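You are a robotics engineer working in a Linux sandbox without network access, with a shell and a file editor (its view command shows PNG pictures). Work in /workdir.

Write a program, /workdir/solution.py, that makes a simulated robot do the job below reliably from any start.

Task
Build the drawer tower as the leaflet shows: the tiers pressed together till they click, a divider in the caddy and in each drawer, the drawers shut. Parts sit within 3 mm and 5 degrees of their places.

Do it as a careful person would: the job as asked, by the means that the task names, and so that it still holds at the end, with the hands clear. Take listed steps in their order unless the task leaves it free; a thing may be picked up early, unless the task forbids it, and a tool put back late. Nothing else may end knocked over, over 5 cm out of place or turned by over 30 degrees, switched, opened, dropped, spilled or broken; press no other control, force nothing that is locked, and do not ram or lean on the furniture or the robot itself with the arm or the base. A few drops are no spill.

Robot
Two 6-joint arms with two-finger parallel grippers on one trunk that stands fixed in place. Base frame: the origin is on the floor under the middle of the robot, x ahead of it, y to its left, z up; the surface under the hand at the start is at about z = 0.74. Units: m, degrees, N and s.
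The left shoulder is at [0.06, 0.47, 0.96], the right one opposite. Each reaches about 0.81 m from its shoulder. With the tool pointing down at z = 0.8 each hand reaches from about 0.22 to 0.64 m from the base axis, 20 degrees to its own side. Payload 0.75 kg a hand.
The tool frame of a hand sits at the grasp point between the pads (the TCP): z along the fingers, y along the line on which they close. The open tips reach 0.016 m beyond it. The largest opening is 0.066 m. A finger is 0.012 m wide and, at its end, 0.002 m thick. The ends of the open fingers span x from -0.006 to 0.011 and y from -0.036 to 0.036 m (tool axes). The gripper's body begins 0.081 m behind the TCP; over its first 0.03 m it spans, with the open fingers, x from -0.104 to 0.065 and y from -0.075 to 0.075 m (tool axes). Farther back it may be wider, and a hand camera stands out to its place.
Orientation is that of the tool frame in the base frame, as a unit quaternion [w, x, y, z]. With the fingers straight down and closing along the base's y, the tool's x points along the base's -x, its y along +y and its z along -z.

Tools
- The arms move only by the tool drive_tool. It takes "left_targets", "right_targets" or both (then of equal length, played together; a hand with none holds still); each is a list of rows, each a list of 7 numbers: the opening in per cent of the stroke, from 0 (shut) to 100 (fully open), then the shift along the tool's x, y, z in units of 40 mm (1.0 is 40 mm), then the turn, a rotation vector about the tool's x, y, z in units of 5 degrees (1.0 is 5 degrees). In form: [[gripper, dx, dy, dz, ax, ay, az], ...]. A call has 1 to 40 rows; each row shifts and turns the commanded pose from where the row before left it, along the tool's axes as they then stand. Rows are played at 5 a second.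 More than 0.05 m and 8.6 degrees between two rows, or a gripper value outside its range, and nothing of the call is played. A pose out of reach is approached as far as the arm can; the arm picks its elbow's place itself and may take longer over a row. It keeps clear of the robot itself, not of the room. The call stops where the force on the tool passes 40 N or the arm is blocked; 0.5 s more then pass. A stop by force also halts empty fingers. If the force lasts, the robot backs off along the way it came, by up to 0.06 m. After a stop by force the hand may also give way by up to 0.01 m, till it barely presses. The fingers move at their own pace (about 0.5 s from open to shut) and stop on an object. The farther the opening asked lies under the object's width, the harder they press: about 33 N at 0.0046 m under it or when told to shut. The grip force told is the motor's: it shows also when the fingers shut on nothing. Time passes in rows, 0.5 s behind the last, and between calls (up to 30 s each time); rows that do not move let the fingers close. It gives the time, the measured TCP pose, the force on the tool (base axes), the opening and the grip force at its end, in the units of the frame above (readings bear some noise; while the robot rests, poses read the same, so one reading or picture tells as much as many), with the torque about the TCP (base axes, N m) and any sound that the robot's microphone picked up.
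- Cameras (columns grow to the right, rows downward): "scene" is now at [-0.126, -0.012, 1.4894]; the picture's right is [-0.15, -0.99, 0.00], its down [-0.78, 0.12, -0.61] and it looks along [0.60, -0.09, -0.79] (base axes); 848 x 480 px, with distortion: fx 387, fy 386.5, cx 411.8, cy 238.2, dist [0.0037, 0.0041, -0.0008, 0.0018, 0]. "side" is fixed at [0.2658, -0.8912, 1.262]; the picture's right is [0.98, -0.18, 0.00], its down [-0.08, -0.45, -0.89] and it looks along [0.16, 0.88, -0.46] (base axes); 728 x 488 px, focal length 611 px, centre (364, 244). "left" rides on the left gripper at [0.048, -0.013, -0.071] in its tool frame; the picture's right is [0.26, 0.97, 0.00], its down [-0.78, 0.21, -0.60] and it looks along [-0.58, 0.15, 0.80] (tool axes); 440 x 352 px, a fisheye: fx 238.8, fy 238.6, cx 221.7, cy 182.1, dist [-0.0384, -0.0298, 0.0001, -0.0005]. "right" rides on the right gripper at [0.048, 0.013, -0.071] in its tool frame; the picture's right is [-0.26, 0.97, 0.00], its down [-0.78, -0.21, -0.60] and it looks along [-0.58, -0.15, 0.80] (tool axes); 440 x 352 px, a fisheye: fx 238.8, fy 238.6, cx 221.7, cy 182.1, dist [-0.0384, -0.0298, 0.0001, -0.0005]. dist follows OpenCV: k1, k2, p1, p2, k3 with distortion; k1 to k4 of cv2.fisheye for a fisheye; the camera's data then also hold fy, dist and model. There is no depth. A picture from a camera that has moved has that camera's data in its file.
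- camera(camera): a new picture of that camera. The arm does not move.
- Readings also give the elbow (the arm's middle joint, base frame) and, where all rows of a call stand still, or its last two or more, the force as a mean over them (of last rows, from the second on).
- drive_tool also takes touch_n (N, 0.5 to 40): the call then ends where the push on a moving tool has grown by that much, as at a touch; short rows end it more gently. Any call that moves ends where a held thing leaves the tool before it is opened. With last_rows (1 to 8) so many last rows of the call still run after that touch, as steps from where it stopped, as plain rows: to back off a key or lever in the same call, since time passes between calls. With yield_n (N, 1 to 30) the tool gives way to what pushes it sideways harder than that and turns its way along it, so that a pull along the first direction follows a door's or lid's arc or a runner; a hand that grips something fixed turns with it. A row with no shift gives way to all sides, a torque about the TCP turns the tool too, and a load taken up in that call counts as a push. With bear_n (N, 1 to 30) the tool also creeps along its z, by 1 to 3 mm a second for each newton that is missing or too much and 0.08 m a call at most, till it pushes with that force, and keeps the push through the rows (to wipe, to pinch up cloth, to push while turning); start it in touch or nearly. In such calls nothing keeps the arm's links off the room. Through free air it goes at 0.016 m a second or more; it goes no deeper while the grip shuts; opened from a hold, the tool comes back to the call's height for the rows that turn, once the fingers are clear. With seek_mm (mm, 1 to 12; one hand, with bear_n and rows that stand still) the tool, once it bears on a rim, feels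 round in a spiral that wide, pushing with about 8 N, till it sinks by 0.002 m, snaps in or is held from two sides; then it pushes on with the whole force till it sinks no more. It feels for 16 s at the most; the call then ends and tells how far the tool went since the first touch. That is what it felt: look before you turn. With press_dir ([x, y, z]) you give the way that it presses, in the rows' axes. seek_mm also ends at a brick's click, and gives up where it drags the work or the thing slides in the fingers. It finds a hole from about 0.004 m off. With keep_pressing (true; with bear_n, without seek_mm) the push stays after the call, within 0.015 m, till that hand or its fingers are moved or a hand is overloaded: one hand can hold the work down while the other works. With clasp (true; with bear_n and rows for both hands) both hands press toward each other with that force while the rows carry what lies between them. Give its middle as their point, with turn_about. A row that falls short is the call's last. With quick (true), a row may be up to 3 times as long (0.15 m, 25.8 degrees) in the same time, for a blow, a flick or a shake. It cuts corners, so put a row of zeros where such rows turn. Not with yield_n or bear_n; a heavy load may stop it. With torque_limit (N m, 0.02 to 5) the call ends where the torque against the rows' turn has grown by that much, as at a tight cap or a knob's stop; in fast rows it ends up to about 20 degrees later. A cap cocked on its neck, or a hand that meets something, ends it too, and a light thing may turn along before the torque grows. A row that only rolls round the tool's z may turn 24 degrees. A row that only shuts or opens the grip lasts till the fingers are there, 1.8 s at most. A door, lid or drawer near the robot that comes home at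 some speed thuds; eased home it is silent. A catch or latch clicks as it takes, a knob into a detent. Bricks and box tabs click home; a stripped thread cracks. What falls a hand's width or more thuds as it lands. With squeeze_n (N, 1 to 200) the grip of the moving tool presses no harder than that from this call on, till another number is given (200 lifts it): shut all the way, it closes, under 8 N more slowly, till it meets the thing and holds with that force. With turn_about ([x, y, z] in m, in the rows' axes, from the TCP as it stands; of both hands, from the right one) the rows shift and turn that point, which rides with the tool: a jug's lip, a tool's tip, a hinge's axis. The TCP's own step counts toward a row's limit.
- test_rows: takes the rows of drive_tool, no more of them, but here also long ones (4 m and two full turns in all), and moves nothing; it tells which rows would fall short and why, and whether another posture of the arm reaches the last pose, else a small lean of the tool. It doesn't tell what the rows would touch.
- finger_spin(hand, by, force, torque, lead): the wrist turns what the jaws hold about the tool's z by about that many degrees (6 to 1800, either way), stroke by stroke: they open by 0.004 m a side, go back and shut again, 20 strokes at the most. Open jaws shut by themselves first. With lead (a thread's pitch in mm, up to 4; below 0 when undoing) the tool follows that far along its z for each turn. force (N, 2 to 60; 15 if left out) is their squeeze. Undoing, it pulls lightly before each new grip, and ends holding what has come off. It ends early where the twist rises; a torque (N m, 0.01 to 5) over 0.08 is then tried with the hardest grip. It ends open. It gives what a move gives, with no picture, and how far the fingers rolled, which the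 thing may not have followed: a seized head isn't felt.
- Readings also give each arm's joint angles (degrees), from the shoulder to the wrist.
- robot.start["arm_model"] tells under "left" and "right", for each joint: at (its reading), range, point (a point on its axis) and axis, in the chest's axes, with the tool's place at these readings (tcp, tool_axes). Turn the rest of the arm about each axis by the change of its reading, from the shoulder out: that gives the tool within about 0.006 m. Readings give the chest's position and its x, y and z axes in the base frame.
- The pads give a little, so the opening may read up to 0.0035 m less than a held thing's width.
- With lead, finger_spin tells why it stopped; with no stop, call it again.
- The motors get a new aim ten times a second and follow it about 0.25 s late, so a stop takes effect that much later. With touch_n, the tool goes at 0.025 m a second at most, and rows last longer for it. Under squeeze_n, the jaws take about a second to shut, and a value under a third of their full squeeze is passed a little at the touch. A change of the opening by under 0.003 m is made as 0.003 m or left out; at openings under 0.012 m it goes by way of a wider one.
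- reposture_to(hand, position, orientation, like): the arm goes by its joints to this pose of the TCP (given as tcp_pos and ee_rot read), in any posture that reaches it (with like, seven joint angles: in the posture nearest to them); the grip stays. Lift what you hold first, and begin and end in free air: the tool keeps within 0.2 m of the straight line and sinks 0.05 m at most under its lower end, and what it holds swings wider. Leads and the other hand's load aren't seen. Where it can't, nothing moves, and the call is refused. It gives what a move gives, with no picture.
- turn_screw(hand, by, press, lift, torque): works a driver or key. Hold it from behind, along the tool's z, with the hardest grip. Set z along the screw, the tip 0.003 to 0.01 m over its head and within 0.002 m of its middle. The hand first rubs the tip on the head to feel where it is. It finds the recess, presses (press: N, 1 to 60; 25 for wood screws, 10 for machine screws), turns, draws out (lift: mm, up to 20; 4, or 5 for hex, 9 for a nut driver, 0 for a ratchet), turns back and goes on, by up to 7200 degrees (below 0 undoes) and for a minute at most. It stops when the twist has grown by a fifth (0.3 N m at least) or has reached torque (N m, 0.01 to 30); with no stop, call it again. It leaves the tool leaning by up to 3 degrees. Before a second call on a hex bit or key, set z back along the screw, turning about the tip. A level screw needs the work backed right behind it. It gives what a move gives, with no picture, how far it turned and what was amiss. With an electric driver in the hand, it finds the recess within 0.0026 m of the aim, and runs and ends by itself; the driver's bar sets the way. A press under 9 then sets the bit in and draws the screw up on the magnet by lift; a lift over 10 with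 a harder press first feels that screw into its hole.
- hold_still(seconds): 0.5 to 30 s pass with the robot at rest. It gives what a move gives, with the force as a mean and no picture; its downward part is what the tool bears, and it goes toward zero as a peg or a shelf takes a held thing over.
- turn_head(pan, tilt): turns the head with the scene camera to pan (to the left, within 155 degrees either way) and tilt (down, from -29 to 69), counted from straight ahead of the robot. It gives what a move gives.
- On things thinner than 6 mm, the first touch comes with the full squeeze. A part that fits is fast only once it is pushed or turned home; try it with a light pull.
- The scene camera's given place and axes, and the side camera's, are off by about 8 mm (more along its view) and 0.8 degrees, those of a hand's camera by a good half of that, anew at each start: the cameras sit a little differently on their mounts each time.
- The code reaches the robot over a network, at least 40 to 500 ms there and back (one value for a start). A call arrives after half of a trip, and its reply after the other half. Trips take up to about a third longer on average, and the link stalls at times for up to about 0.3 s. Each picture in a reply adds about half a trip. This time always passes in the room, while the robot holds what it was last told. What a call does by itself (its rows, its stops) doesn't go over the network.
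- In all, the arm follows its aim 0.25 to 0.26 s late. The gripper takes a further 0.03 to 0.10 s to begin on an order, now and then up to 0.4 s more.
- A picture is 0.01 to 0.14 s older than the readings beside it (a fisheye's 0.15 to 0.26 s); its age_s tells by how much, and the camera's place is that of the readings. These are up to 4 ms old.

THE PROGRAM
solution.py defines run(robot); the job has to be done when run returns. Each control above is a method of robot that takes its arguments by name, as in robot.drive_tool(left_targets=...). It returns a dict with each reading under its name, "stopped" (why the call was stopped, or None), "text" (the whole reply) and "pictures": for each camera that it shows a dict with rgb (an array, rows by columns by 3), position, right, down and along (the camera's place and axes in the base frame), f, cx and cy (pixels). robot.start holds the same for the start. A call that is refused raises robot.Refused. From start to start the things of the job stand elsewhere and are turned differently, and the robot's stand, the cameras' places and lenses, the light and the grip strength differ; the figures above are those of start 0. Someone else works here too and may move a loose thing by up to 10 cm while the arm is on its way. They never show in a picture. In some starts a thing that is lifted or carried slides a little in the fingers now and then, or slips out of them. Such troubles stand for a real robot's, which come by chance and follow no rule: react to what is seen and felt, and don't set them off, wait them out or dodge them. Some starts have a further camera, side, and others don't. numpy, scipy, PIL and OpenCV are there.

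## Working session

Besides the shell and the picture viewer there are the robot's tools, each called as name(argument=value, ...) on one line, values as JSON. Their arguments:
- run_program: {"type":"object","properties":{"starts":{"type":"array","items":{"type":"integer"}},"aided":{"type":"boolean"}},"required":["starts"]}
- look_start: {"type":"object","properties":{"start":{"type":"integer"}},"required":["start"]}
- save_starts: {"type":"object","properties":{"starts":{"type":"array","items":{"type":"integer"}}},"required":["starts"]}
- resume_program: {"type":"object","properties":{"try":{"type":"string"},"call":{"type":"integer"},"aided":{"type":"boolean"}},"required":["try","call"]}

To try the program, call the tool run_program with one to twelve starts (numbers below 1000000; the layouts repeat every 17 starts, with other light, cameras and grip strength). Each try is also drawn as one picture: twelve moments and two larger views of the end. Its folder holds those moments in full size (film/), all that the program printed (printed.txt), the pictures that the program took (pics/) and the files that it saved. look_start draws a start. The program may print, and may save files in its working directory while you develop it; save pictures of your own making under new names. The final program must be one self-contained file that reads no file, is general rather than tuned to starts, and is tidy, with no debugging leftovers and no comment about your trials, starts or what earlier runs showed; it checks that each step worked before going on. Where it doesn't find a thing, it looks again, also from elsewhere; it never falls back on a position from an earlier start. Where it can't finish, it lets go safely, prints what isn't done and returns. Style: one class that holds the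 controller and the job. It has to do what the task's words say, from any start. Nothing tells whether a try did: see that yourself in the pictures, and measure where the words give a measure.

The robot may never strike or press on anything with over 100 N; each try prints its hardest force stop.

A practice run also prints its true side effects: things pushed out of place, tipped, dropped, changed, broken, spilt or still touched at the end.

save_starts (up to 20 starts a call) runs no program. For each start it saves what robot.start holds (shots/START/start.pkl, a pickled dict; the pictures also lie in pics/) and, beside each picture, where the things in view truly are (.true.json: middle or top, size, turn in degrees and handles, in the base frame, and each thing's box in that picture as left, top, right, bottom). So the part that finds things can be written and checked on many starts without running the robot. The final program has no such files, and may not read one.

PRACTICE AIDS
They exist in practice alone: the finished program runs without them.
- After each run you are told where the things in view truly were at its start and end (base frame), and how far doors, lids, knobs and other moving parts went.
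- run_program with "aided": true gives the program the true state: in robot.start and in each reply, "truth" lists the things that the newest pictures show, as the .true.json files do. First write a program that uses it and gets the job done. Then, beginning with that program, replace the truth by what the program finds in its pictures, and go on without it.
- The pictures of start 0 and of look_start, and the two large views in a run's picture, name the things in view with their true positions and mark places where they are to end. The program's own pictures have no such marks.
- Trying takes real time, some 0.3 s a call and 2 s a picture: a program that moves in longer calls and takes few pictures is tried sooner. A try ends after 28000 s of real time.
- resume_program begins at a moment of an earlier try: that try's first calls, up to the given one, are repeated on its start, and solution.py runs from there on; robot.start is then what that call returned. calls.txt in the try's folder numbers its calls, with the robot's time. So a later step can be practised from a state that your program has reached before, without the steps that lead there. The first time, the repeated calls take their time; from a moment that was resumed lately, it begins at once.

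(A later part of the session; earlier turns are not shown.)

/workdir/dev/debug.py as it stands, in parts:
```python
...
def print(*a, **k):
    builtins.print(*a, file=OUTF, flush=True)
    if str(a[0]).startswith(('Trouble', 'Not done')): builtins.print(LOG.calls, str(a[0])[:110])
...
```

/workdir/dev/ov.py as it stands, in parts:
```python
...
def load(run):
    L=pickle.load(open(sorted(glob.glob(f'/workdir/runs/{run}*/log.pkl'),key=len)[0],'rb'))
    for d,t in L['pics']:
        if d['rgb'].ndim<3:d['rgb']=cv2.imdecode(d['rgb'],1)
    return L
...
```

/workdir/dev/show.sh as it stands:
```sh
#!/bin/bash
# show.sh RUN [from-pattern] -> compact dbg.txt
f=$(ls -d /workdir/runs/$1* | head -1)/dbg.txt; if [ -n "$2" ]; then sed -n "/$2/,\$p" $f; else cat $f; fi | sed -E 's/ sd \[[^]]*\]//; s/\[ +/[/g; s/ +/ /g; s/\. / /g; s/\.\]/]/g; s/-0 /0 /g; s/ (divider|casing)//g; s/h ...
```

```bash
cd /workdir; W=200 dev/show.sh 033_start34 'add_drawer' | head -60; echo; W=200 dev/show.sh 033_start48 'add_drawer' | head -70
```

```text
== add_drawer ['white']: call 61 t 175.0
 c63 p25 f95 scene white: ok 0.75/35 s2 [1.8 2.9 0.3 0 -0.1 0 ] 
 c63 p25 f96 scene caddy: ok 0.71/38 s1 [-0.2 -0.1 0.2 0.1 0 -0.1] T [7.6 2.1 0 ] 0.4 0.2/0
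 c63 p25 f97 scene pink: ok 0.71/47 s1 [-0.3 0 0.3 -0.1 0 0.1] T [6.6 1.2 -0.3] -0.6 0.3/0
 c63 p25 f98 scene drawer 1: ok 0.61/36 s0 [0.1 0 -0.1 0 0 0 ] T [3.5 5.7 -0.9] 0.4 0.1/0
 c63 p25 f99 scene teal: ok 0.59/38 s0 [0.2 -0.3 -0.4 0 -0.1 0 ] T [5.5 3.2 -0.1] 0.3 0.1/0
 c63 p25 f100 scene drawer 2: ok 0.58/35 s0 [-0.1 -0.1 -0.1 0 0 0 ] T [3 7 -1] 0.0 0.1/0
 c63 p25 f101 scene drawer 3: ok 0.53/36 s0 [0.3 -0.1 -0.2 0 0 0 ] T [1.9 7.3 -1 ] 0.5 0.1/0
- c63 fit_drawer ['white']
- c63 pick ['drawer 1']
 c65 p26 f102 left drawer 1: ok 0.83/78 s3 [-0.9 -0.9 0 0.1 0.3 -0.1] T [3.6 5.6 -1 ] 0.4 0.1/0
 c67 p27 f103 left drawer 1: ok 0.62/83 0.61/84 s3 [0 -0.5 0.8 0 0.2 -0.2] T [3.7 5.5 -0.9] 0.3 0.1/0
 !! 76 ['right hand out of reach, approached as far as the arm can: row 32 (row 32: the arm would meet the other arm; short by 0.012 m and 1.0 degrees)']
 !! 77 ['left hand out of reach, approached as far as the arm can: row 1 (row 1: the arm would meet the other arm; short by 0.024 m and 0.0 degrees)']
 !! 78 ['right hand out of reach, approached as far as the arm can: row 1 (row 1: the arm would meet the other arm; short by 0.019 m and 2.0 degrees)']
 !! 79 ['left hand out of reach, approached as far as the arm can: row 1 (row 1: the arm would meet the other arm; short by 0.024 m and 0.0 degrees)']
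 !! 80 ['right hand out of reach, approached as far as the arm can: row 1 (row 1: the arm would meet the other arm; short by 0.017 m and 2.0 degrees)']
Trouble: the right arm does not arrive.
== get_clear: call 80 t 211.9
 c81 p28 f105 left drawer 1: ok 0.86/33 s7 [-2.9 1.3 11 0.1 0.4 0.5] T [1.9 3.7 26.7] 0.3 0.9/1
 !! 82 ['left hand out of reach, approached as far as the arm can: row 1 (row 1: the arm would meet the other arm; short by 0.023 m and 0.0 degrees)']
 c85 p29 f106 scene caddy: ok 0.71/38 s0 [-0.1 0 0.2 0.1 0 0 ] T [7.7 1.9 0.2] 0.4 0.3/0
 c85 p29 f107 scene pink: ok 0.70/47 s1 [-0.2 0 0.3 0 0 0 ] T [6.8 1.1 -0.1] -0.6 0.3/0
 c85 p29 f108 scene teal: ok 0.59/38 s0 [0.1 -0.2 -0.2 0 -0.1 0 ] T [5.9 3 -0.2] 0.3 0.1/0
 c85 p29 f109 scene drawer 2: ok 0.57/35 s0 [-0.1 0 0 0 0 0 ] T [3.5 6.8 -1 ] 0.0 0.1/0
 c85 p29 f110 scene drawer 3: ok 0.54/36 s0 [0.2 -0.2 -0.2 0 0 0 ] T [2.3 7.1 -1 ] 0.5 0.0/0
- c85 find ['white']
- c86 inspect ['white']
 lead white 0.16 
 c88 p31 f117 right white: ok 0.88/118 s0 [-1.8 1.6 0.1 -0.1 0 0.2] T [5.2 2.6 -1.3] 0.3 0.0/0
- c88 fit_drawer ['white']
- c88 set_down ['drawer 1']
- c88 put ['drawer 1']
 !! 92 ['stopped in row 1 (left hand): the force on the tool passed its limit at 40 N (the readings are from after the stop); the commanded pose is now the measured one']
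Trouble: the left arm stopped: stopped in row 1 (left hand): the force on the tool passed its limit at 40 N (the readings are from after the stop); the commanded pose is now the measured one.
== get_clear: call 92 t 245.3
 c93 p32 f118 left drawer 1: ok 0.82/24 s2 [-1.1 0.1 6.6 -0.2 -2 0 ] T [7.2 2.3 29 ] 0.8 0.8/0
 c96 p33 f119 scene caddy: ok 0.71/38 s0 [-0.1 0 0.1 0.1 0 0 ] T [7.8 2 0.3] 0.4 0.3/0
 c96 p33 f120 scene pink: ok 0.71/47 s1 [-0.2 0 0.2 0 0 0 ] T [6.9 1.2 0 ] -0.6 0.3/0
 c96 p33 f121 scene teal: ok 0.59/38 s0 [0.1 -0.2 -0.2 0 -0.1 0 ] T [6.1 3 -0.3] 0.3 0.2/0
 c96 p33 f122 scene drawer 2: ok 0.58/35 s0 [0 0 0 0 0 0] T [3.6 7 -1.1] 0.0 0.1/0
 c96 p33 f123 scene drawer 3: ok 0.53/36 s0 [0.2 -0.2 -0.3 0 0 0 ] T [2.4 7.3 -1.1] 0.5 0.0/0
- c96 find ['white']
- c97 inspect ['white']
 lead white 0.16 
 c99 p35 f130 right white: ok 0.87/118 s0 [-1.4 1.4 0.3 -0.2 -0.1 -0.1] T [5.4 2.3 -1.4] 0.3 0.0/0
- c99 fit_drawer ['white']
- c99 set_down ['drawer 1']
Trouble: there is no free place for the drawer 1.
== get_clear: call 99 t 264.1
 c100 p36 f131 left drawer 1: ok 0.76/30 s0 [2.1 0.1 -0.4 -0.1 0.4 0 ] T [-6.2 2.4 29.4] 0.9 14.5/15
 c102 p37 f132 scene caddy: ok 0.71/38 s0 [-0.1 0 0.1 0.1 0 0 ] T [7.9 2.1 0.4] 0.4 0.4/0
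 c102 p37 f133 scene pink: ok 0.71/47 s0 [-0.2 0 0.2 0 0 0 ] T [7 1.3 0.2] -0.5 0.3/0
 c102 p37 f134 scene teal: ok 0.59/38 s0 [0.1 -0.1 -0.2 0 -0.1 0 ] T [6.3 3.1 -0.4] 0.3 0.2/0
 c102 p37 f135 scene drawer 2: ok 0.59/35 s0 [0 0 0 0 0 0] T [3.8 7.1 -1.2] 0.1 0.1/0
 c102 p37 f136 scene drawer 3: ok 0.53/36 s0 [0.1 -0.1 -0.2 0 0 0 ] T [2.5 7.4 -1.2] 0.5 0.0/0
- c102 find ['white']
- c103 inspect ['white']
 lead white 0.15 
 c105 p39 f143 right white: ok 0.87/120 s0 [-1.9 2.3 0 0 -0.1 0.2] T [5.7 2.4 -1.4] 0.3 0.0/0

== add_drawer ['white']: call 88 t 207.4
 c90 p27 f81 scene white: ok 0.80/44 s1 [1.3 0.4 -0.3 0 -0.1 -0.1] 
 c90 p27 f82 scene drawer 1: ok 0.67/44 s3 [-1.9 1.7 0.3 0.3 -0.1 -0.1] T [-20.7 5.6 0.3] -179.4 0.3/0
 c90 p27 f83 scene caddy: ok 0.73/44 s0 [0.1 0.1 -0.1 0.1 0 0.1] T [-4.3 3.7 1.7] 1.0 0.4/0
 c90 p27 f84 scene drawer 2: ok 0.71/42 s0 [0.2 -0.1 0.1 0 0 0 ] T [-6.6 1.1 0 ] 0.1 0.2/0
 c90 p27 f85 scene teal: ok 0.47/52 s1 [-1.1 0.3 -0.4 0 0 -0.6] T [-4 0.6 -0.2] -0.3 0.0/0
 c90 p27 f86 scene pink: ok 0.69/48 s1 [0.2 0.3 -0.5 0 0.1 0.1] T [-3.7 1.7 0.9] 0.9 0.1/0
 c90 p27 f87 scene drawer 3: ok 0.61/37 s0 [-0.1 0 -0.2 -0.1 0.1 0.1] T [-5.4 3.8 -2.1] 0.5 0.9/0
- c90 find ['teal']
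- c91 inspect ['teal']
 lead teal 0.07 flipped
 c93 p29 f95 right teal: ok 0.74/110 s1 [2.1 -2.2 -0.6 0.2 -0.2 2.7] T [-4.3 2.7 -0.2] 0.4 0.1/0
 c93 p29 f96 right drawer 1: ok 0.67/66 0.66/65 s18 [-0.1 -4.8 -0.1 0.3 -0.1 -0.3] T [-21 6.8 0.2] -179.9 0.5/0
 c93 p29 f98 right yellow: ok 0.76/23 s2 [-0.5 -3.2 0.1 0.2 0.1 -0.6] T [-0.6 2.1 0.4] 0.0 0.2/0
 lead teal 0.18 
 c95 p30 f101 right teal: ok 0.77/118 s2 [3.4 0.5 -0.3 0.1 -0.3 0 ] T [-0.3 2.2 -0.2] 0.2 0.1/0
 c95 p30 f102 right yellow: ok 0.89/17 s0 [0.2 -0.1 0 -0.1 0 0.2] T [-0.7 2.2 0.3] 0.2 0.1/0
- c95 fit_drawer ['white']
- c95 relocate ['drawer 1']
- c95 pick ['drawer 1']
 c97 p31 f103 right drawer 1: ok 0.69/98 0.71/104 s2 [-0.7 1.5 -1.1 0.1 0 -0.1] T [-21.1 7 0.1] -179.9 0.5/0
 c99 p32 f105 right drawer 1: ok 0.74/141 s6 [-0.3 0.6 1.9 0.5 0 0.1] T [-21.2 7 0.1] -179.9 0.6/0
- c106 put ['drawer 1']
- c109 release ['drawer 1', 'board']
 c113 p33 f106 right drawer 1: ok 0.76/105 s27 [1.6 2.2 0 1.1 -0.4 -0.4] T [-20.7 7.3 0.1] -179.7 0.3/0
- c113 pick ['drawer 1']
 c117 p34 f107 left drawer 1: ok 0.78/78 s7 [2.5 1.8 8.7 -0.4 -1.2 -1.1] T [-19.4 7.3 0.1] 179.7 0.3/0
 c119 p35 f108 left drawer 1: ok 0.75/75 s2 [0.3 0.4 2 -0.1 0 0 ] T [-19.2 7.1 0.2] 179.7 0.2/0
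 !! 127 ['right hand out of reach, approached as far as the arm can: row 26 (row 26: the arm would meet the other arm; short by 0.019 m and 5.0 degrees)']
 !! 129 ['right hand out of reach, approached as far as the arm can: row 1 (row 1: the arm would meet the other arm; short by 0.016 m and 5.0 degrees)']
 !! 131 ['right hand out of reach, approached as far as the arm can: row 1 (row 1: the arm would meet the other arm; short by 0.017 m and 5.0 degrees)']
Trouble: the right arm does not arrive.
== get_clear: call 131 t 293.6
 c132 p36 f109 left drawer 1: ok 0.68/81 s1 [-0.9 -0.9 -2.4 -0.7 0.3 -0.4] T [-17.9 7.7 -2.3] -180.0 2.0/1
 c136 p37 f110 scene caddy: ok 0.73/44 s0 [-0.1 0 0.1 0.1 0 0 ] T [-3.6 3 1.7] 0.9 0.5/0
 c136 p37 f111 scene drawer 2: ok 0.70/40 s0 [0.1 0 0 0 0 0 ] T [-4.4 1.3 0 ] 0.0 0.2/0
 c136 p37 f112 scene teal: ok 0.47/52 s12 [1 0.3 -1.6 0 -0.2 -0.1] T [-0.3 0.7 -0.4] -0.1 0.1/0
 c136 p37 f113 scene pink: ok 0.68/52 s0 [0.2 0.2 -0.3 0 0 0.1] T [-2.6 1.3 1.1] 0.8 0.0/0
 c136 p37 f114 scene drawer 3: ok 0.61/37 s0 [-0.1 0 -0.1 -0.1 0.1 0.1] T [-2.4 3.7 -1.5] 0.4 0.7/0
- c136 find ['white']
- c137 inspect ['white']
 lead white 0.17 flipped
 c139 p39 f121 right white: ok 0.87/129 s1 [1.3 0.3 0.2 -0.2 -0.4 0.2] T [-3.1 1.3 -0.3] 0.2 0.0/0
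- c139 find ['teal']
- c141 inspect ['teal']
 c143 p41 f128 right teal: ok 0.40/101 0.64/96 s32 [-34.9 0.1 -1 -1.3 0.4 1.4] T [0.1 2.9 0.1] 179.6 0.8/0
 c143 p41 f130 right yellow: ok 0.63/16 s2 [2.3 0.4 0 0.4 -0.2 -0.2] T [-0.7 0.6 0.5] -0.2 0.4/0
 lead teal 0.11 flipped
 c145 p42 f133 right teal: ok 0.77/122 s8 [2.4 -0.7 0.6 -0.5 -0.1 0.4] T [-0.2 0.4 0.1] -0.1 0.7/0
 c145 p42 f134 right yellow: ok 0.89/18 s0 [0.2 0 0 -0.1 0 0.1] T [-0.7 0.7 0.6] -0.1 0.2/0
 lead teal 0.17 
 c147 p43 f137 right teal: ok 0.71/129 0.71/129 s8 [2.1 -2.1 0.1 -0.5 -0.2 0.3] T [-0.1 0.7 -0.1] 0.1 0.4/0
 c147 p43 f139 right yellow: ok 0.79/20 s0 [-0.1 -0.1 0.1 0 0 0 ] T [-0.5 0.8 0.4] 0.0 0.3/0
- c147 fit_drawer ['white']
 c149 p44 f140 right white: ok 0.84/155 s2 [-1.6 -0.5 -0.4 0 -0.1 -0.4] T [-1.6 1.8 -0.3] -0.0 0.1/0
 c151 p45 f141 right white: ok 0.88/155 s0 [0 0 0 0.1 0 0 ] T [-1.5 1.9 -0.3] -0.1 0.1/0
 c151 p45 f142 right drawer 1: ok 0.51/91 0.53/87 s11 [-7 -0.9 -1.6 0.5 3.9 0.5] T [-0.3 20.3 3.5] -179.5 3.0/3
> c151 rel [-5.2 -137.3 22.1 -0.3 3.1 0.6] off [-1.5 -18.9 3.6]
- c151 align ['drawer 1', 'white']
 c153 p46 f144 right white: ok 0.87/141 s0 [0 0 0 0 0 -0] T [-2.1 1.4 -0.1] -0.1 0.1/0
 c153 p46 f145 right drawer 1: ok 0.65/69 0.66/69 s63 [3.2 -2.2 -5.3 1.6 0 0.6] T [-2.1 22.8 -2.1] -178.6 1.6/1
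> c153 rel [4.1 -134.6 6 1.6 0.4 0.6] off [0.7 -22 -1.9]
 c155 p47 f147 right white: ok 0.87/144 s0 [0 0 0 0 0 0] T [-1.8 0.8 -0.2] -0.2 0.1/0
 c155 p47 f148 right drawer 1: ok 0.65/71 0.64/71 s1 [-0.3 -0.8 -0.1 -0.1 0 0 ] T [-2.4 23.2 -2 ] -178.9 0.2/3
> c155 rel [-0.3 -133.7 10.8 -0.1 -0.1 0.3] off [1.1 -22.4 -1.8]
- c155 align ['drawer 1', 'white']
 c158 p48 f150 right white: ok 0.86/142 s0 [0 0 0 0 0 0] T [-1.7 0.7 -0.2] -0.2 0.2/0
 c158 p48 f151 right drawer 1: ok 0.60/87 0.58/88 s4 [0.1 -0.9 -0.8 -0.2 -0.1 0.1] T [-1.9 23.7 -2.6] -179.1 0.7/3
> c158 rel [0.2 -128.6 7 -0.7 -0.1 0.1] off [0.6 -23.1 -2.4]
 c164 p49 f153 right white: ok 0.67/124 0.66/125 s25 [0.2 7.1 0 0 0 -0.9] T [-1.1 15.6 0.8] -0.1 0.2/0
```

```bash
cd /workdir; for r in 36 45 46; do echo "=== $r"; W=190 dev/show.sh 033_start$r | grep -B14 -A3 -m1 'left the tool' | grep -v scene; done; cat dev/moves.py
```

```text
=== 36
- c251 release ['drawer 3', 'pink']
- c253 shut ['pink']
== add_divider ['pink']: call 261 t 546.8
- c263 fit_divider ['drawer 3']
- c263 prod ['purple 1']
 c265 p68 f182 left purple 1: ok 0.64/30 s1 [1.2 1.7 -3.5 0.4 -0.2 -0.3] T [5.7 3.1 0.7] 0.8 0.3/0
- c275 pick ['purple 1']
 c277 p69 f183 left purple 1: ok 0.52/28 0.52/28 s0 [0.8 0.9 -1.6 -0.1 -0.1 1 ] T [5 2.3 0.6] 0.8 0.6/0
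 c279 p70 f185 left purple 1: ok 0.48/22 0.48/22 s0 [-0.2 0.4 -0.7 0.1 -0.1 -0.1] T [5 2.1 0.6] 0.7 0.5/0
- c284 draw_out ['purple 1', 'left']
 !! 290 ['stopped in row 1 (left hand): the held thing left the tool; the commanded pose is now the measured one']
Trouble: the left arm stopped: stopped in row 1 (left hand): the held thing left the tool; the commanded pose is now the measured one.
== get_clear: call 290 t 602.8
=== 45
 c331 p82 f214 left purple 2: NO 0.00/0 0.43/14 s0 [0 0 0 0 0 0] T [-6.2 0.6 -0.2] -0.3 0.0/1
> c331 rel [0.1 2 22.9 0 0 -0.4] off [0.1 1 1.4]
- c332 release ['purple 2', 'drawer 3']
 c335 p83 f216 right white: ok 0.72/166 0.72/166 s1 [-0.2 0.7 -0.1 0 0 -0.1] T [-5.9 1.9 -0.7] -0.1 0.0/0
- c335 shut ['pink']
== add_tier ['teal', 'pink']: call 343 t 701.5
- c345 stack ['teal', 'pink']
- c345 pick ['teal']
 c347 p85 f222 right teal: ok 0.88/103 s1 [-0.2 -0.7 0.2 0 0.2 0.4] T [-5.9 -1.3 -2 ] -0.2 0.1/0
 c349 p86 f223 right teal: ok 0.78/134 s1 [-0.4 -0.1 1.2 0 0.1 0 ] T [-5.9 -1.3 -1.9] -0.2 0.1/0
 !! 356 ['stopped in row 5 (right hand): the held thing left the tool; the commanded pose is now the measured one']
Trouble: the teal has slipped out of the fingers.
== get_clear: call 356 t 727.8
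=== 46
 c450 p107 f271 right drawer 2: ok 0.64/56 0.67/56 s1 [-1.3 1.1 1 0.1 0.2 0 ] T [4.8 3.1 -0.6] 1.0 0.2/1
> c450 rel [0 -20.9 2.7 -0.1 0.3 -0.6] off [0.7 0.3 -0.8]
- c450 release ['drawer 2', 'teal']
- c452 shut ['teal']
== add_divider ['teal']: call 460 t 875.4
- c462 fit_divider ['drawer 2']
- c462 prod ['purple 3']
 c465 p109 f275 left purple 3: ok 0.74/31 s0 [0.9 0.5 -0.1 0.2 -0.1 0.2] T [4.1 5.1 0.5] 0.5 0.2/0
- c476 pick ['purple 3']
 c478 p110 f276 left purple 3: ok 0.57/21 s0 [-3.6 -0.2 -0.5 -0.4 0 -0.5] T [3.5 3.5 0.5] 0.0 0.1/0
 c480 p111 f277 left purple 3: ok 0.57/23 s0 [-0.2 0.4 0 0.1 0 -0.1] T [3.4 3.5 0.5] -0.1 0.1/0
- c486 draw_out ['purple 3', 'left']
 !! 492 ['stopped in row 3 (left hand): the held thing left the tool; the commanded pose is now the measured one']
Trouble: the left arm stopped: stopped in row 3 (left hand): the held thing left the tool; the commanded pose is now the measured one.
== get_clear: call 492 t 934.2
"""moves.py RUN a b -> readings of the moves between two calls"""
import pickle,glob,sys,numpy as np
np.set_printoptions(precision=0,suppress=True,linewidth=200)
L=pickle.load(open(sorted(glob.glob(f'/workdir/runs/{sys.argv[1]}*/log.pkl'),key=len)[0],'rb'))
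for c,n,k,r in L['moves']:
    if int(sys.argv[2])<=c<=int(sys.argv[3]):
        h='left' if 'left_targets' in k else 'right'; q=np.array(r[h+'_joint angles'])[[0,1,3,4,5,6]]
        print(c,h[0],len(k.get(h+'_targets',[])),*[f'{a}={b}' for a,b in k.items() if 'targets' not in a],np.array(r[h+'_tcp_pos'])*1e3,q,'o',round(r[h+'_opening']*1e3,1),'F',np.array(r[h+'_force']),r.get('heard') or '',(r['stopped'] or '')[:30])
```

```bash
cd /workdir; python dev/moves.py 033_start36 280 291; echo; python dev/moves.py 033_start46 482 493; echo; python dev/moves.py 033_start45 592 604; for r in 35 39 40 41 43 44 45 46 36 38; do echo == $r; grep -E 'draw_out|prod \[.purple' runs/033_start$r/dbg.txt; done
```

```text
280 l 1 [589. 153. 808.] [ 26.  53.  58.  20.  54. -87.] o 19.7 F [-16.   7.   2.]  
281 l 3 [592. 146. 791.] [ 26.  56.  55.  21.  53. -87.] o 19.7 F [-14.   7.   3.]  
282 l 1 [592. 144. 788.] [ 26.  56.  55.  22.  53. -88.] o 19.7 F [-15.   7.   3.]  
283 l 1 [592. 144. 784.] [ 26.  57.  55.  22.  53. -88.] o 19.7 F [-13.   6.   4.]  
284 l 1 squeeze_n=3 [592. 143. 784.] [ 26.  57.  55.  22.  53. -87.] o 4.1 F [-5.  5.  6.]  
285 l 3 [591. 143. 784.] [ 26.  56.  56.  23.  52. -89.] o 4.8 F [ 21. -12.  -6.]  
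286 l 3 [591. 144. 786.] [ 26.  56.  56.  22.  52. -89.] o 4.8 F [ 14. -12.  -9.]  
287 l 3 [591. 146. 786.] [ 26.  56.  56.  22.  53. -88.] o 5.0 F [ 22. -15.  -7.]  
288 l 3 [594. 154. 786.] [ 25.  56.  56.  22.  53. -89.] o 5.0 F [ 15. -11.  -6.]  
289 l 3 [596. 161. 785.] [ 24.  56.  57.  23.  52. -90.] o 4.8 F [ 18. -13.  -4.]  
290 l 3 [607. 183. 784.] [ 22.  56.  57.  23.  52. -90.] o 2.4 F [ 2. -1.  0.]  stopped in row 1 (left hand): 
291 l 1 squeeze_n=200 [607. 183. 784.] [ 22.  56.  57.  22.  52. -90.] o 15.6 F [ 4. -0. -1.]  

482 l 3 [654. 180. 793.] [  18.   62.   48.   35.   50. -100.] o 20.4 F [-20.   7.   4.]  
483 l 1 [658. 179. 790.] [ 18.  63.  45.  35.  51. -99.] o 20.4 F [-22.   7.   2.]  
484 l 1 [658. 177. 791.] [ 18.  63.  45.  35.  51. -99.] o 20.4 F [-10.   4.   4.]  
485 l 1 [657. 177. 789.] [  18.   63.   45.   35.   51. -100.] o 20.4 F [-8.  1.  4.]  
486 l 1 squeeze_n=3 [656. 177. 788.] [  18.   63.   45.   36.   51. -100.] o 6.2 F [-21.   6.   4.]  
487 l 2 [655. 177. 788.] [  18.   63.   46.   36.   51. -100.] o 6.1 F [22. -9. -6.]  
488 l 3 [655. 178. 788.] [  18.   62.   47.   37.   50. -102.] o 6.2 F [ 28. -12.  -8.]  
489 l 3 [655. 180. 790.] [  18.   63.   46.   36.   52. -101.] o 5.5 F [ 7. -6.  3.]  
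490 l 3 [657. 186. 786.] [  17.   63.   47.   37.   51. -102.] o 6.8 F [ 4. -6.  3.]  
491 l 3 [657. 199. 788.] [  16.   62.   48.   37.   52. -102.] o 7.3 F [12. -7. -5.]  
492 l 3 [668. 226. 786.] [  14.   62.   49.   38.   51. -104.] o 2.1 F [ 2. -1.  0.]  stopped in row 3 (left hand): 
493 l 1 squeeze_n=200 [668. 226. 786.] [  14.   62.   49.   38.   51. -104.] o 16.1 F [ 5. -0. -1.]  

592 l 1 [655. 148. 812.] [ 24.  58.  51.  23.  40. -93.] o 20.0 F [-17.   7.   3.]  
593 l 3 [663. 140. 796.] [ 24.  62.  46.  22.  41. -92.] o 20.0 F [-18.   9.   3.]  
594 l 1 [664. 138. 794.] [ 25.  63.  45.  22.  41. -92.] o 20.0 F [-18.   7.   4.]  
595 l 1 [664. 138. 791.] [ 25.  63.  44.  23.  41. -92.] o 20.0 F [-17.   8.   5.]  
596 l 1 squeeze_n=3 [664. 137. 790.] [ 25.  63.  44.  23.  41. -92.] o 7.0 F [-12.   6.   7.]  
597 l 2 [664. 138. 790.] [ 24.  63.  45.  24.  41. -94.] o 8.1 F [ 22. -10.  -5.]  
598 l 3 [662. 139. 791.] [ 24.  62.  46.  24.  40. -94.] o 8.1 F [ 23. -14.  -6.]  
599 l 3 [667. 149. 793.] [ 23.  63.  45.  24.  42. -93.] o 7.8 F [-17.   5.   5.]  
600 l 3 [668. 153. 792.] [ 23.  62.  46.  24.  40. -94.] o 7.8 F [ 20. -12.  -3.]  
601 l 3 [668. 158. 791.] [ 22.  62.  48.  26.  40. -96.] o 7.8 F [ 19. -11.  -3.]  
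602 l 3 [668. 162. 791.] [ 22.  62.  48.  26.  41. -96.] o 7.8 F [-4. -2. -0.]  
603 l 3 [682. 190. 791.] [ 20.  62.  48.  25.  40. -96.] o 2.2 F [13. -4. -1.]  stopped in row 3 (left hand): 
604 l 1 squeeze_n=200 [682. 190. 791.] [ 20.  62.  48.  25.  40. -96.] o 16.3 F [ 0. -0. -1.]  
== 35
- c438 prod ['purple divider 3']
- c463 draw_out ['purple divider 3', 'left']
== 39
== 40
- c470 prod ['purple divider 3']
== 41
== 43
== 44
- c456 prod ['purple divider 3']
== 45
- c272 prod ['purple divider 2']
- c293 draw_out ['purple divider 2', 'left']
- c573 prod ['purple divider 3']
- c596 draw_out ['purple divider 3', 'left']
== 46
- c287 prod ['purple divider 2']
- c308 draw_out ['purple divider 2', 'left']
- c462 prod ['purple divider 3']
- c486 draw_out ['purple divider 3', 'left']
== 36
- c263 prod ['purple divider 1']
- c284 draw_out ['purple divider 1', 'left']
== 38
- c467 prod ['purple divider 3']
```

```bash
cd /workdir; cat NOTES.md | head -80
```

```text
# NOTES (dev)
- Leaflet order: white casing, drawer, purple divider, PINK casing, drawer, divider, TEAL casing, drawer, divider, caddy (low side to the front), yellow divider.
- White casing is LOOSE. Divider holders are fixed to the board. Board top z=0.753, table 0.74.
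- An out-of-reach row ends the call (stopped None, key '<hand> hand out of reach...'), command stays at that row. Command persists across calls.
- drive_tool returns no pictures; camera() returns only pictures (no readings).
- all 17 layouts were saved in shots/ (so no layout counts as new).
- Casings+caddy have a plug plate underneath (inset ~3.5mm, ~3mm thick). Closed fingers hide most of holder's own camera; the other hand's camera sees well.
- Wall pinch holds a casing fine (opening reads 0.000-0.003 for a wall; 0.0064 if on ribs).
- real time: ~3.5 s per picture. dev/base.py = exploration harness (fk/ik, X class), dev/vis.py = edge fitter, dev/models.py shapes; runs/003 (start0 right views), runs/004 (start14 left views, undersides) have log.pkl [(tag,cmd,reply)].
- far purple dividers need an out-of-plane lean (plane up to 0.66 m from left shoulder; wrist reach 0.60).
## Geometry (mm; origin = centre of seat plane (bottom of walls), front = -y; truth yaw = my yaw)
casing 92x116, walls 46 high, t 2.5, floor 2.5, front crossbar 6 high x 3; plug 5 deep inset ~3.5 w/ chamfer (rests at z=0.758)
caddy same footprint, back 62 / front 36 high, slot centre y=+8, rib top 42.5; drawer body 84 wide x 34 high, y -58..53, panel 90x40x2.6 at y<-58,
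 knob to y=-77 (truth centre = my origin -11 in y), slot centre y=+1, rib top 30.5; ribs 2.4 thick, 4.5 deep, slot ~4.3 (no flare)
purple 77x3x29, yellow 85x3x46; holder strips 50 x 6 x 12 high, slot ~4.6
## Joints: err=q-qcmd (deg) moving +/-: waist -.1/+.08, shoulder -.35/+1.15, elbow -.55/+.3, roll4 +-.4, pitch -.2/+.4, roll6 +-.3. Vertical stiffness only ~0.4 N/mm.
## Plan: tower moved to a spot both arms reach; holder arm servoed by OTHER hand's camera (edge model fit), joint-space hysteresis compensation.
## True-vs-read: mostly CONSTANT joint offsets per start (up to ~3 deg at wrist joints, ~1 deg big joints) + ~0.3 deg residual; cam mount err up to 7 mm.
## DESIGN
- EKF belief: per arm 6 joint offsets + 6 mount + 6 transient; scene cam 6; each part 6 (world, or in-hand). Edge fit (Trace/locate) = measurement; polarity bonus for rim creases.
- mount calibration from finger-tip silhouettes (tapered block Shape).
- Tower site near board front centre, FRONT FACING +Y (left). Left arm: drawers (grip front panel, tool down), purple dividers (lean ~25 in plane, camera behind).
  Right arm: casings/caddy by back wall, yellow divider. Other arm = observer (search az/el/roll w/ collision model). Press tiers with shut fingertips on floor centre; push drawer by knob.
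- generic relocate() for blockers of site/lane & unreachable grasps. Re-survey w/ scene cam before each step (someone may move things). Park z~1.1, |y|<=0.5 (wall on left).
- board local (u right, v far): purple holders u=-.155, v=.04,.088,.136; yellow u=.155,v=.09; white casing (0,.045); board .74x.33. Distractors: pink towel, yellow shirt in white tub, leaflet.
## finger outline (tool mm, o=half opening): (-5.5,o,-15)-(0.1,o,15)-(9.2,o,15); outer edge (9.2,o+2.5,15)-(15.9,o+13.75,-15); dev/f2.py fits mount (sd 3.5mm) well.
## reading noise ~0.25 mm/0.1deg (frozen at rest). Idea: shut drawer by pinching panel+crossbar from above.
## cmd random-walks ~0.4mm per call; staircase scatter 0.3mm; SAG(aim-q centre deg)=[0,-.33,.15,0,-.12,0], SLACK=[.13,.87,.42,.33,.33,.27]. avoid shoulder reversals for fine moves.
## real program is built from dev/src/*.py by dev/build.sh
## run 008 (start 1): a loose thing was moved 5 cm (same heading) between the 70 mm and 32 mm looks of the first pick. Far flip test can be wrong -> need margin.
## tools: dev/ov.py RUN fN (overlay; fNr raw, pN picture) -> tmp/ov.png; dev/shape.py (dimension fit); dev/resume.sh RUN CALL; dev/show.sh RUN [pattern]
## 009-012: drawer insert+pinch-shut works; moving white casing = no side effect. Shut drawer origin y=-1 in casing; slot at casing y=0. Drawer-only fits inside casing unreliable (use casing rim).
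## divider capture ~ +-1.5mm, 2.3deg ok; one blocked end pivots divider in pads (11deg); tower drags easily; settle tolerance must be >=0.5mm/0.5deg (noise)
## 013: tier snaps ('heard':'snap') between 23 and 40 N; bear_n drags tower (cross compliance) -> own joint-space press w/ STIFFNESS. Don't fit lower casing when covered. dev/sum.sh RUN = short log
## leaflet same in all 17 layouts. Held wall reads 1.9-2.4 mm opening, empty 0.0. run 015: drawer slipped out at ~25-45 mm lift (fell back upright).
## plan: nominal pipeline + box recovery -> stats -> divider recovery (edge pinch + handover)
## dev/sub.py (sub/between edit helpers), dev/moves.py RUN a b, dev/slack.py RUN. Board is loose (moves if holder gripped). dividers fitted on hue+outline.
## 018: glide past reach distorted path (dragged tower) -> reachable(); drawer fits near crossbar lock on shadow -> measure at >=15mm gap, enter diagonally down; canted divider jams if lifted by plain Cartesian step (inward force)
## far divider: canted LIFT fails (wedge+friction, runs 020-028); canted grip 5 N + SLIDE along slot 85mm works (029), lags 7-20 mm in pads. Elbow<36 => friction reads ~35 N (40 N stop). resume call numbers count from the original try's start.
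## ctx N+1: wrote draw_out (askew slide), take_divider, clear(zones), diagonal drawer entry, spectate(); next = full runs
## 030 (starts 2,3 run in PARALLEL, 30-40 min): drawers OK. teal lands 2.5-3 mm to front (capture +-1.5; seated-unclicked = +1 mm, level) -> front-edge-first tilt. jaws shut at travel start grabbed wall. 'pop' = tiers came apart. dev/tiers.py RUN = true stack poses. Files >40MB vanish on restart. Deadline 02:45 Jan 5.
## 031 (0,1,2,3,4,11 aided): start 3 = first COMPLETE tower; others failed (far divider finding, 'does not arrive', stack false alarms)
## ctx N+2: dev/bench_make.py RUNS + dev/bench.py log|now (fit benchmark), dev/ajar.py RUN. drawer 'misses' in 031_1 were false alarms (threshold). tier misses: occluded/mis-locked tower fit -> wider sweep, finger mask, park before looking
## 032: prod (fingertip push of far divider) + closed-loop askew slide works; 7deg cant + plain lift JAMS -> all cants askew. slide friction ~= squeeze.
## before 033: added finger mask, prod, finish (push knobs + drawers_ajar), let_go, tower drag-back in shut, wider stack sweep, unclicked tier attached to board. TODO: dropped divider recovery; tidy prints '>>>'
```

```bash
cd /workdir; python - <<'E'
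import pickle,glob
for f in sorted(glob.glob('runs/03[0-3]*/log.pkl')):
    try: L=pickle.load(open(f,'rb'))
    except Exception as e: continue
    M=L['moves']
    for i,(c,n,k,r) in enumerate(M):
        if 'left the tool' in (r['stopped'] or ''):
            h='left' if 'left_targets' in k else 'right'
            print(f[5:-8],c,h,[round(m[3][h+'_opening']*1e3,1) for m in M[i-2:i+2]],[round(m[3][h+'_finger_force']) for m in M[i-2:i+2]], [round(m[3][h+'_tcp_pos'][2]*1e3) for m in M[i-2:i+1]], r.get('heard'))
E
W=190 dev/show.sh 033_start38 'c467 prod' | grep -v scene | head -40
```

```text
031_start0 44 left [2.4, 7.3, 0.0, 0.0] [33, 0, 24, 24] [806, 846, 847] None
033_start36 290 left [5.0, 4.8, 2.4, 15.6] [4, 4, 5, 0] [786, 785, 784] None
033_start40 236 left [2.1, 2.1, 0.0, 0.0] [32, 33, 26, 26] [838, 838, 866] None
033_start44 86 left [2.2, 2.2, 0.0, 0.0] [33, 33, 26, 26] [798, 809, 842] None
033_start45 356 right [2.2, 2.2, 0.0, 0.0] [33, 33, 26, 26] [798, 817, 852] None
033_start45 603 left [7.8, 7.8, 2.2, 16.3] [3, 2, 14, 0] [791, 791, 791] None
033_start46 492 left [6.8, 7.3, 2.1, 16.1] [3, 2, 16, 0] [786, 788, 786] None
- c467 prod ['purple 3']
 c469 p113 f292 left purple 3: ok 0.70/28 s1 [-0.3 -0.9 -0.2 -0.4 0.1 0.6] T [1.2 1 -1.2] -0.5 0.4/0
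- c479 pick ['purple 3']
 c481 p114 f293 left purple 3: NO 0.38/20 0.38/19 s0 [0 0 0 0 0 0] T [1.4 9 -1.2] -0.5 0.4/0
Trouble: the purple 3 is not where it should be.
== get_clear: call 481 t 936.8
- c483 find ['white']
- c483 inspect ['white']
 c485 p116 f296 right white: ok 0.62/209 0.64/209 s2 [0.6 1.9 -0.6 0.5 0.1 0.1] T [-0.1 1.4 -1 ] 0.4 0.0/0
- c485 fit_divider ['drawer 3']
- c485 pick ['purple 3']
 c487 p117 f298 left purple 3: NO 0.39/21 0.39/20 s0 [0 0 0 0 0 0] T [1.3 8.9 -1.3] -0.5 0.4/0
Trouble: the purple 3 is not where it should be.
== get_clear: call 487 t 960.5
- c490 find ['white']
- c490 inspect ['white']
 c492 p119 f301 right white: ok 0.64/207 0.64/207 s2 [0.2 1.4 -0.3 0.3 0.1 0.1] T [-0.1 1.3 -1 ] 0.4 0.1/0
- c492 fit_divider ['drawer 3']
- c492 pick ['purple 3']
 c494 p120 f303 left purple 3: NO 0.37/22 0.37/21 s0 [0 0 0 0 0 0] T [1.3 8.9 -1.3] -0.5 0.4/0
Trouble: the purple 3 is not where it should be.
== get_clear: call 494 t 990.6
- c497 find ['white']
- c497 inspect ['white']
 c499 p122 f306 right white: ok 0.65/210 0.66/209 s1 [0.8 1.3 -1 0.3 0 0.3] T [-0.1 1.3 -1.1] 0.4 0.1/0
- c499 fit_divider ['drawer 3']
- c499 pick ['purple 3']
 c501 p123 f308 left purple 3: NO 0.38/20 0.38/20 s0 [0 0 0 0 0 0] T [1.3 8.9 -1.3] -0.5 0.4/0
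Trouble: the purple 3 is not where it should be.
== get_clear: call 501 t 1020.6
- c504 find ['white']
- c504 inspect ['white']
 c506 p125 f311 right white: ok 0.61/212 0.60/212 s8 [1 1.6 -0.5 -0.1 0 0.1] T [-0.1 1.3 -1 ] 0.4 0.1/0
- c506 fit_divider ['drawer 3']
- c506 pick ['purple 3']
 c508 p126 f313 left purple 3: NO 0.38/22 0.38/21 s0 [0 0 0 0 0 0] T [1.4 8.9 -1.3] -0.5 0.4/0
Trouble: the purple 3 is not where it should be.
== get_clear: call 508 t 1050.3
- c511 find ['white']
- c511 inspect ['white']
```

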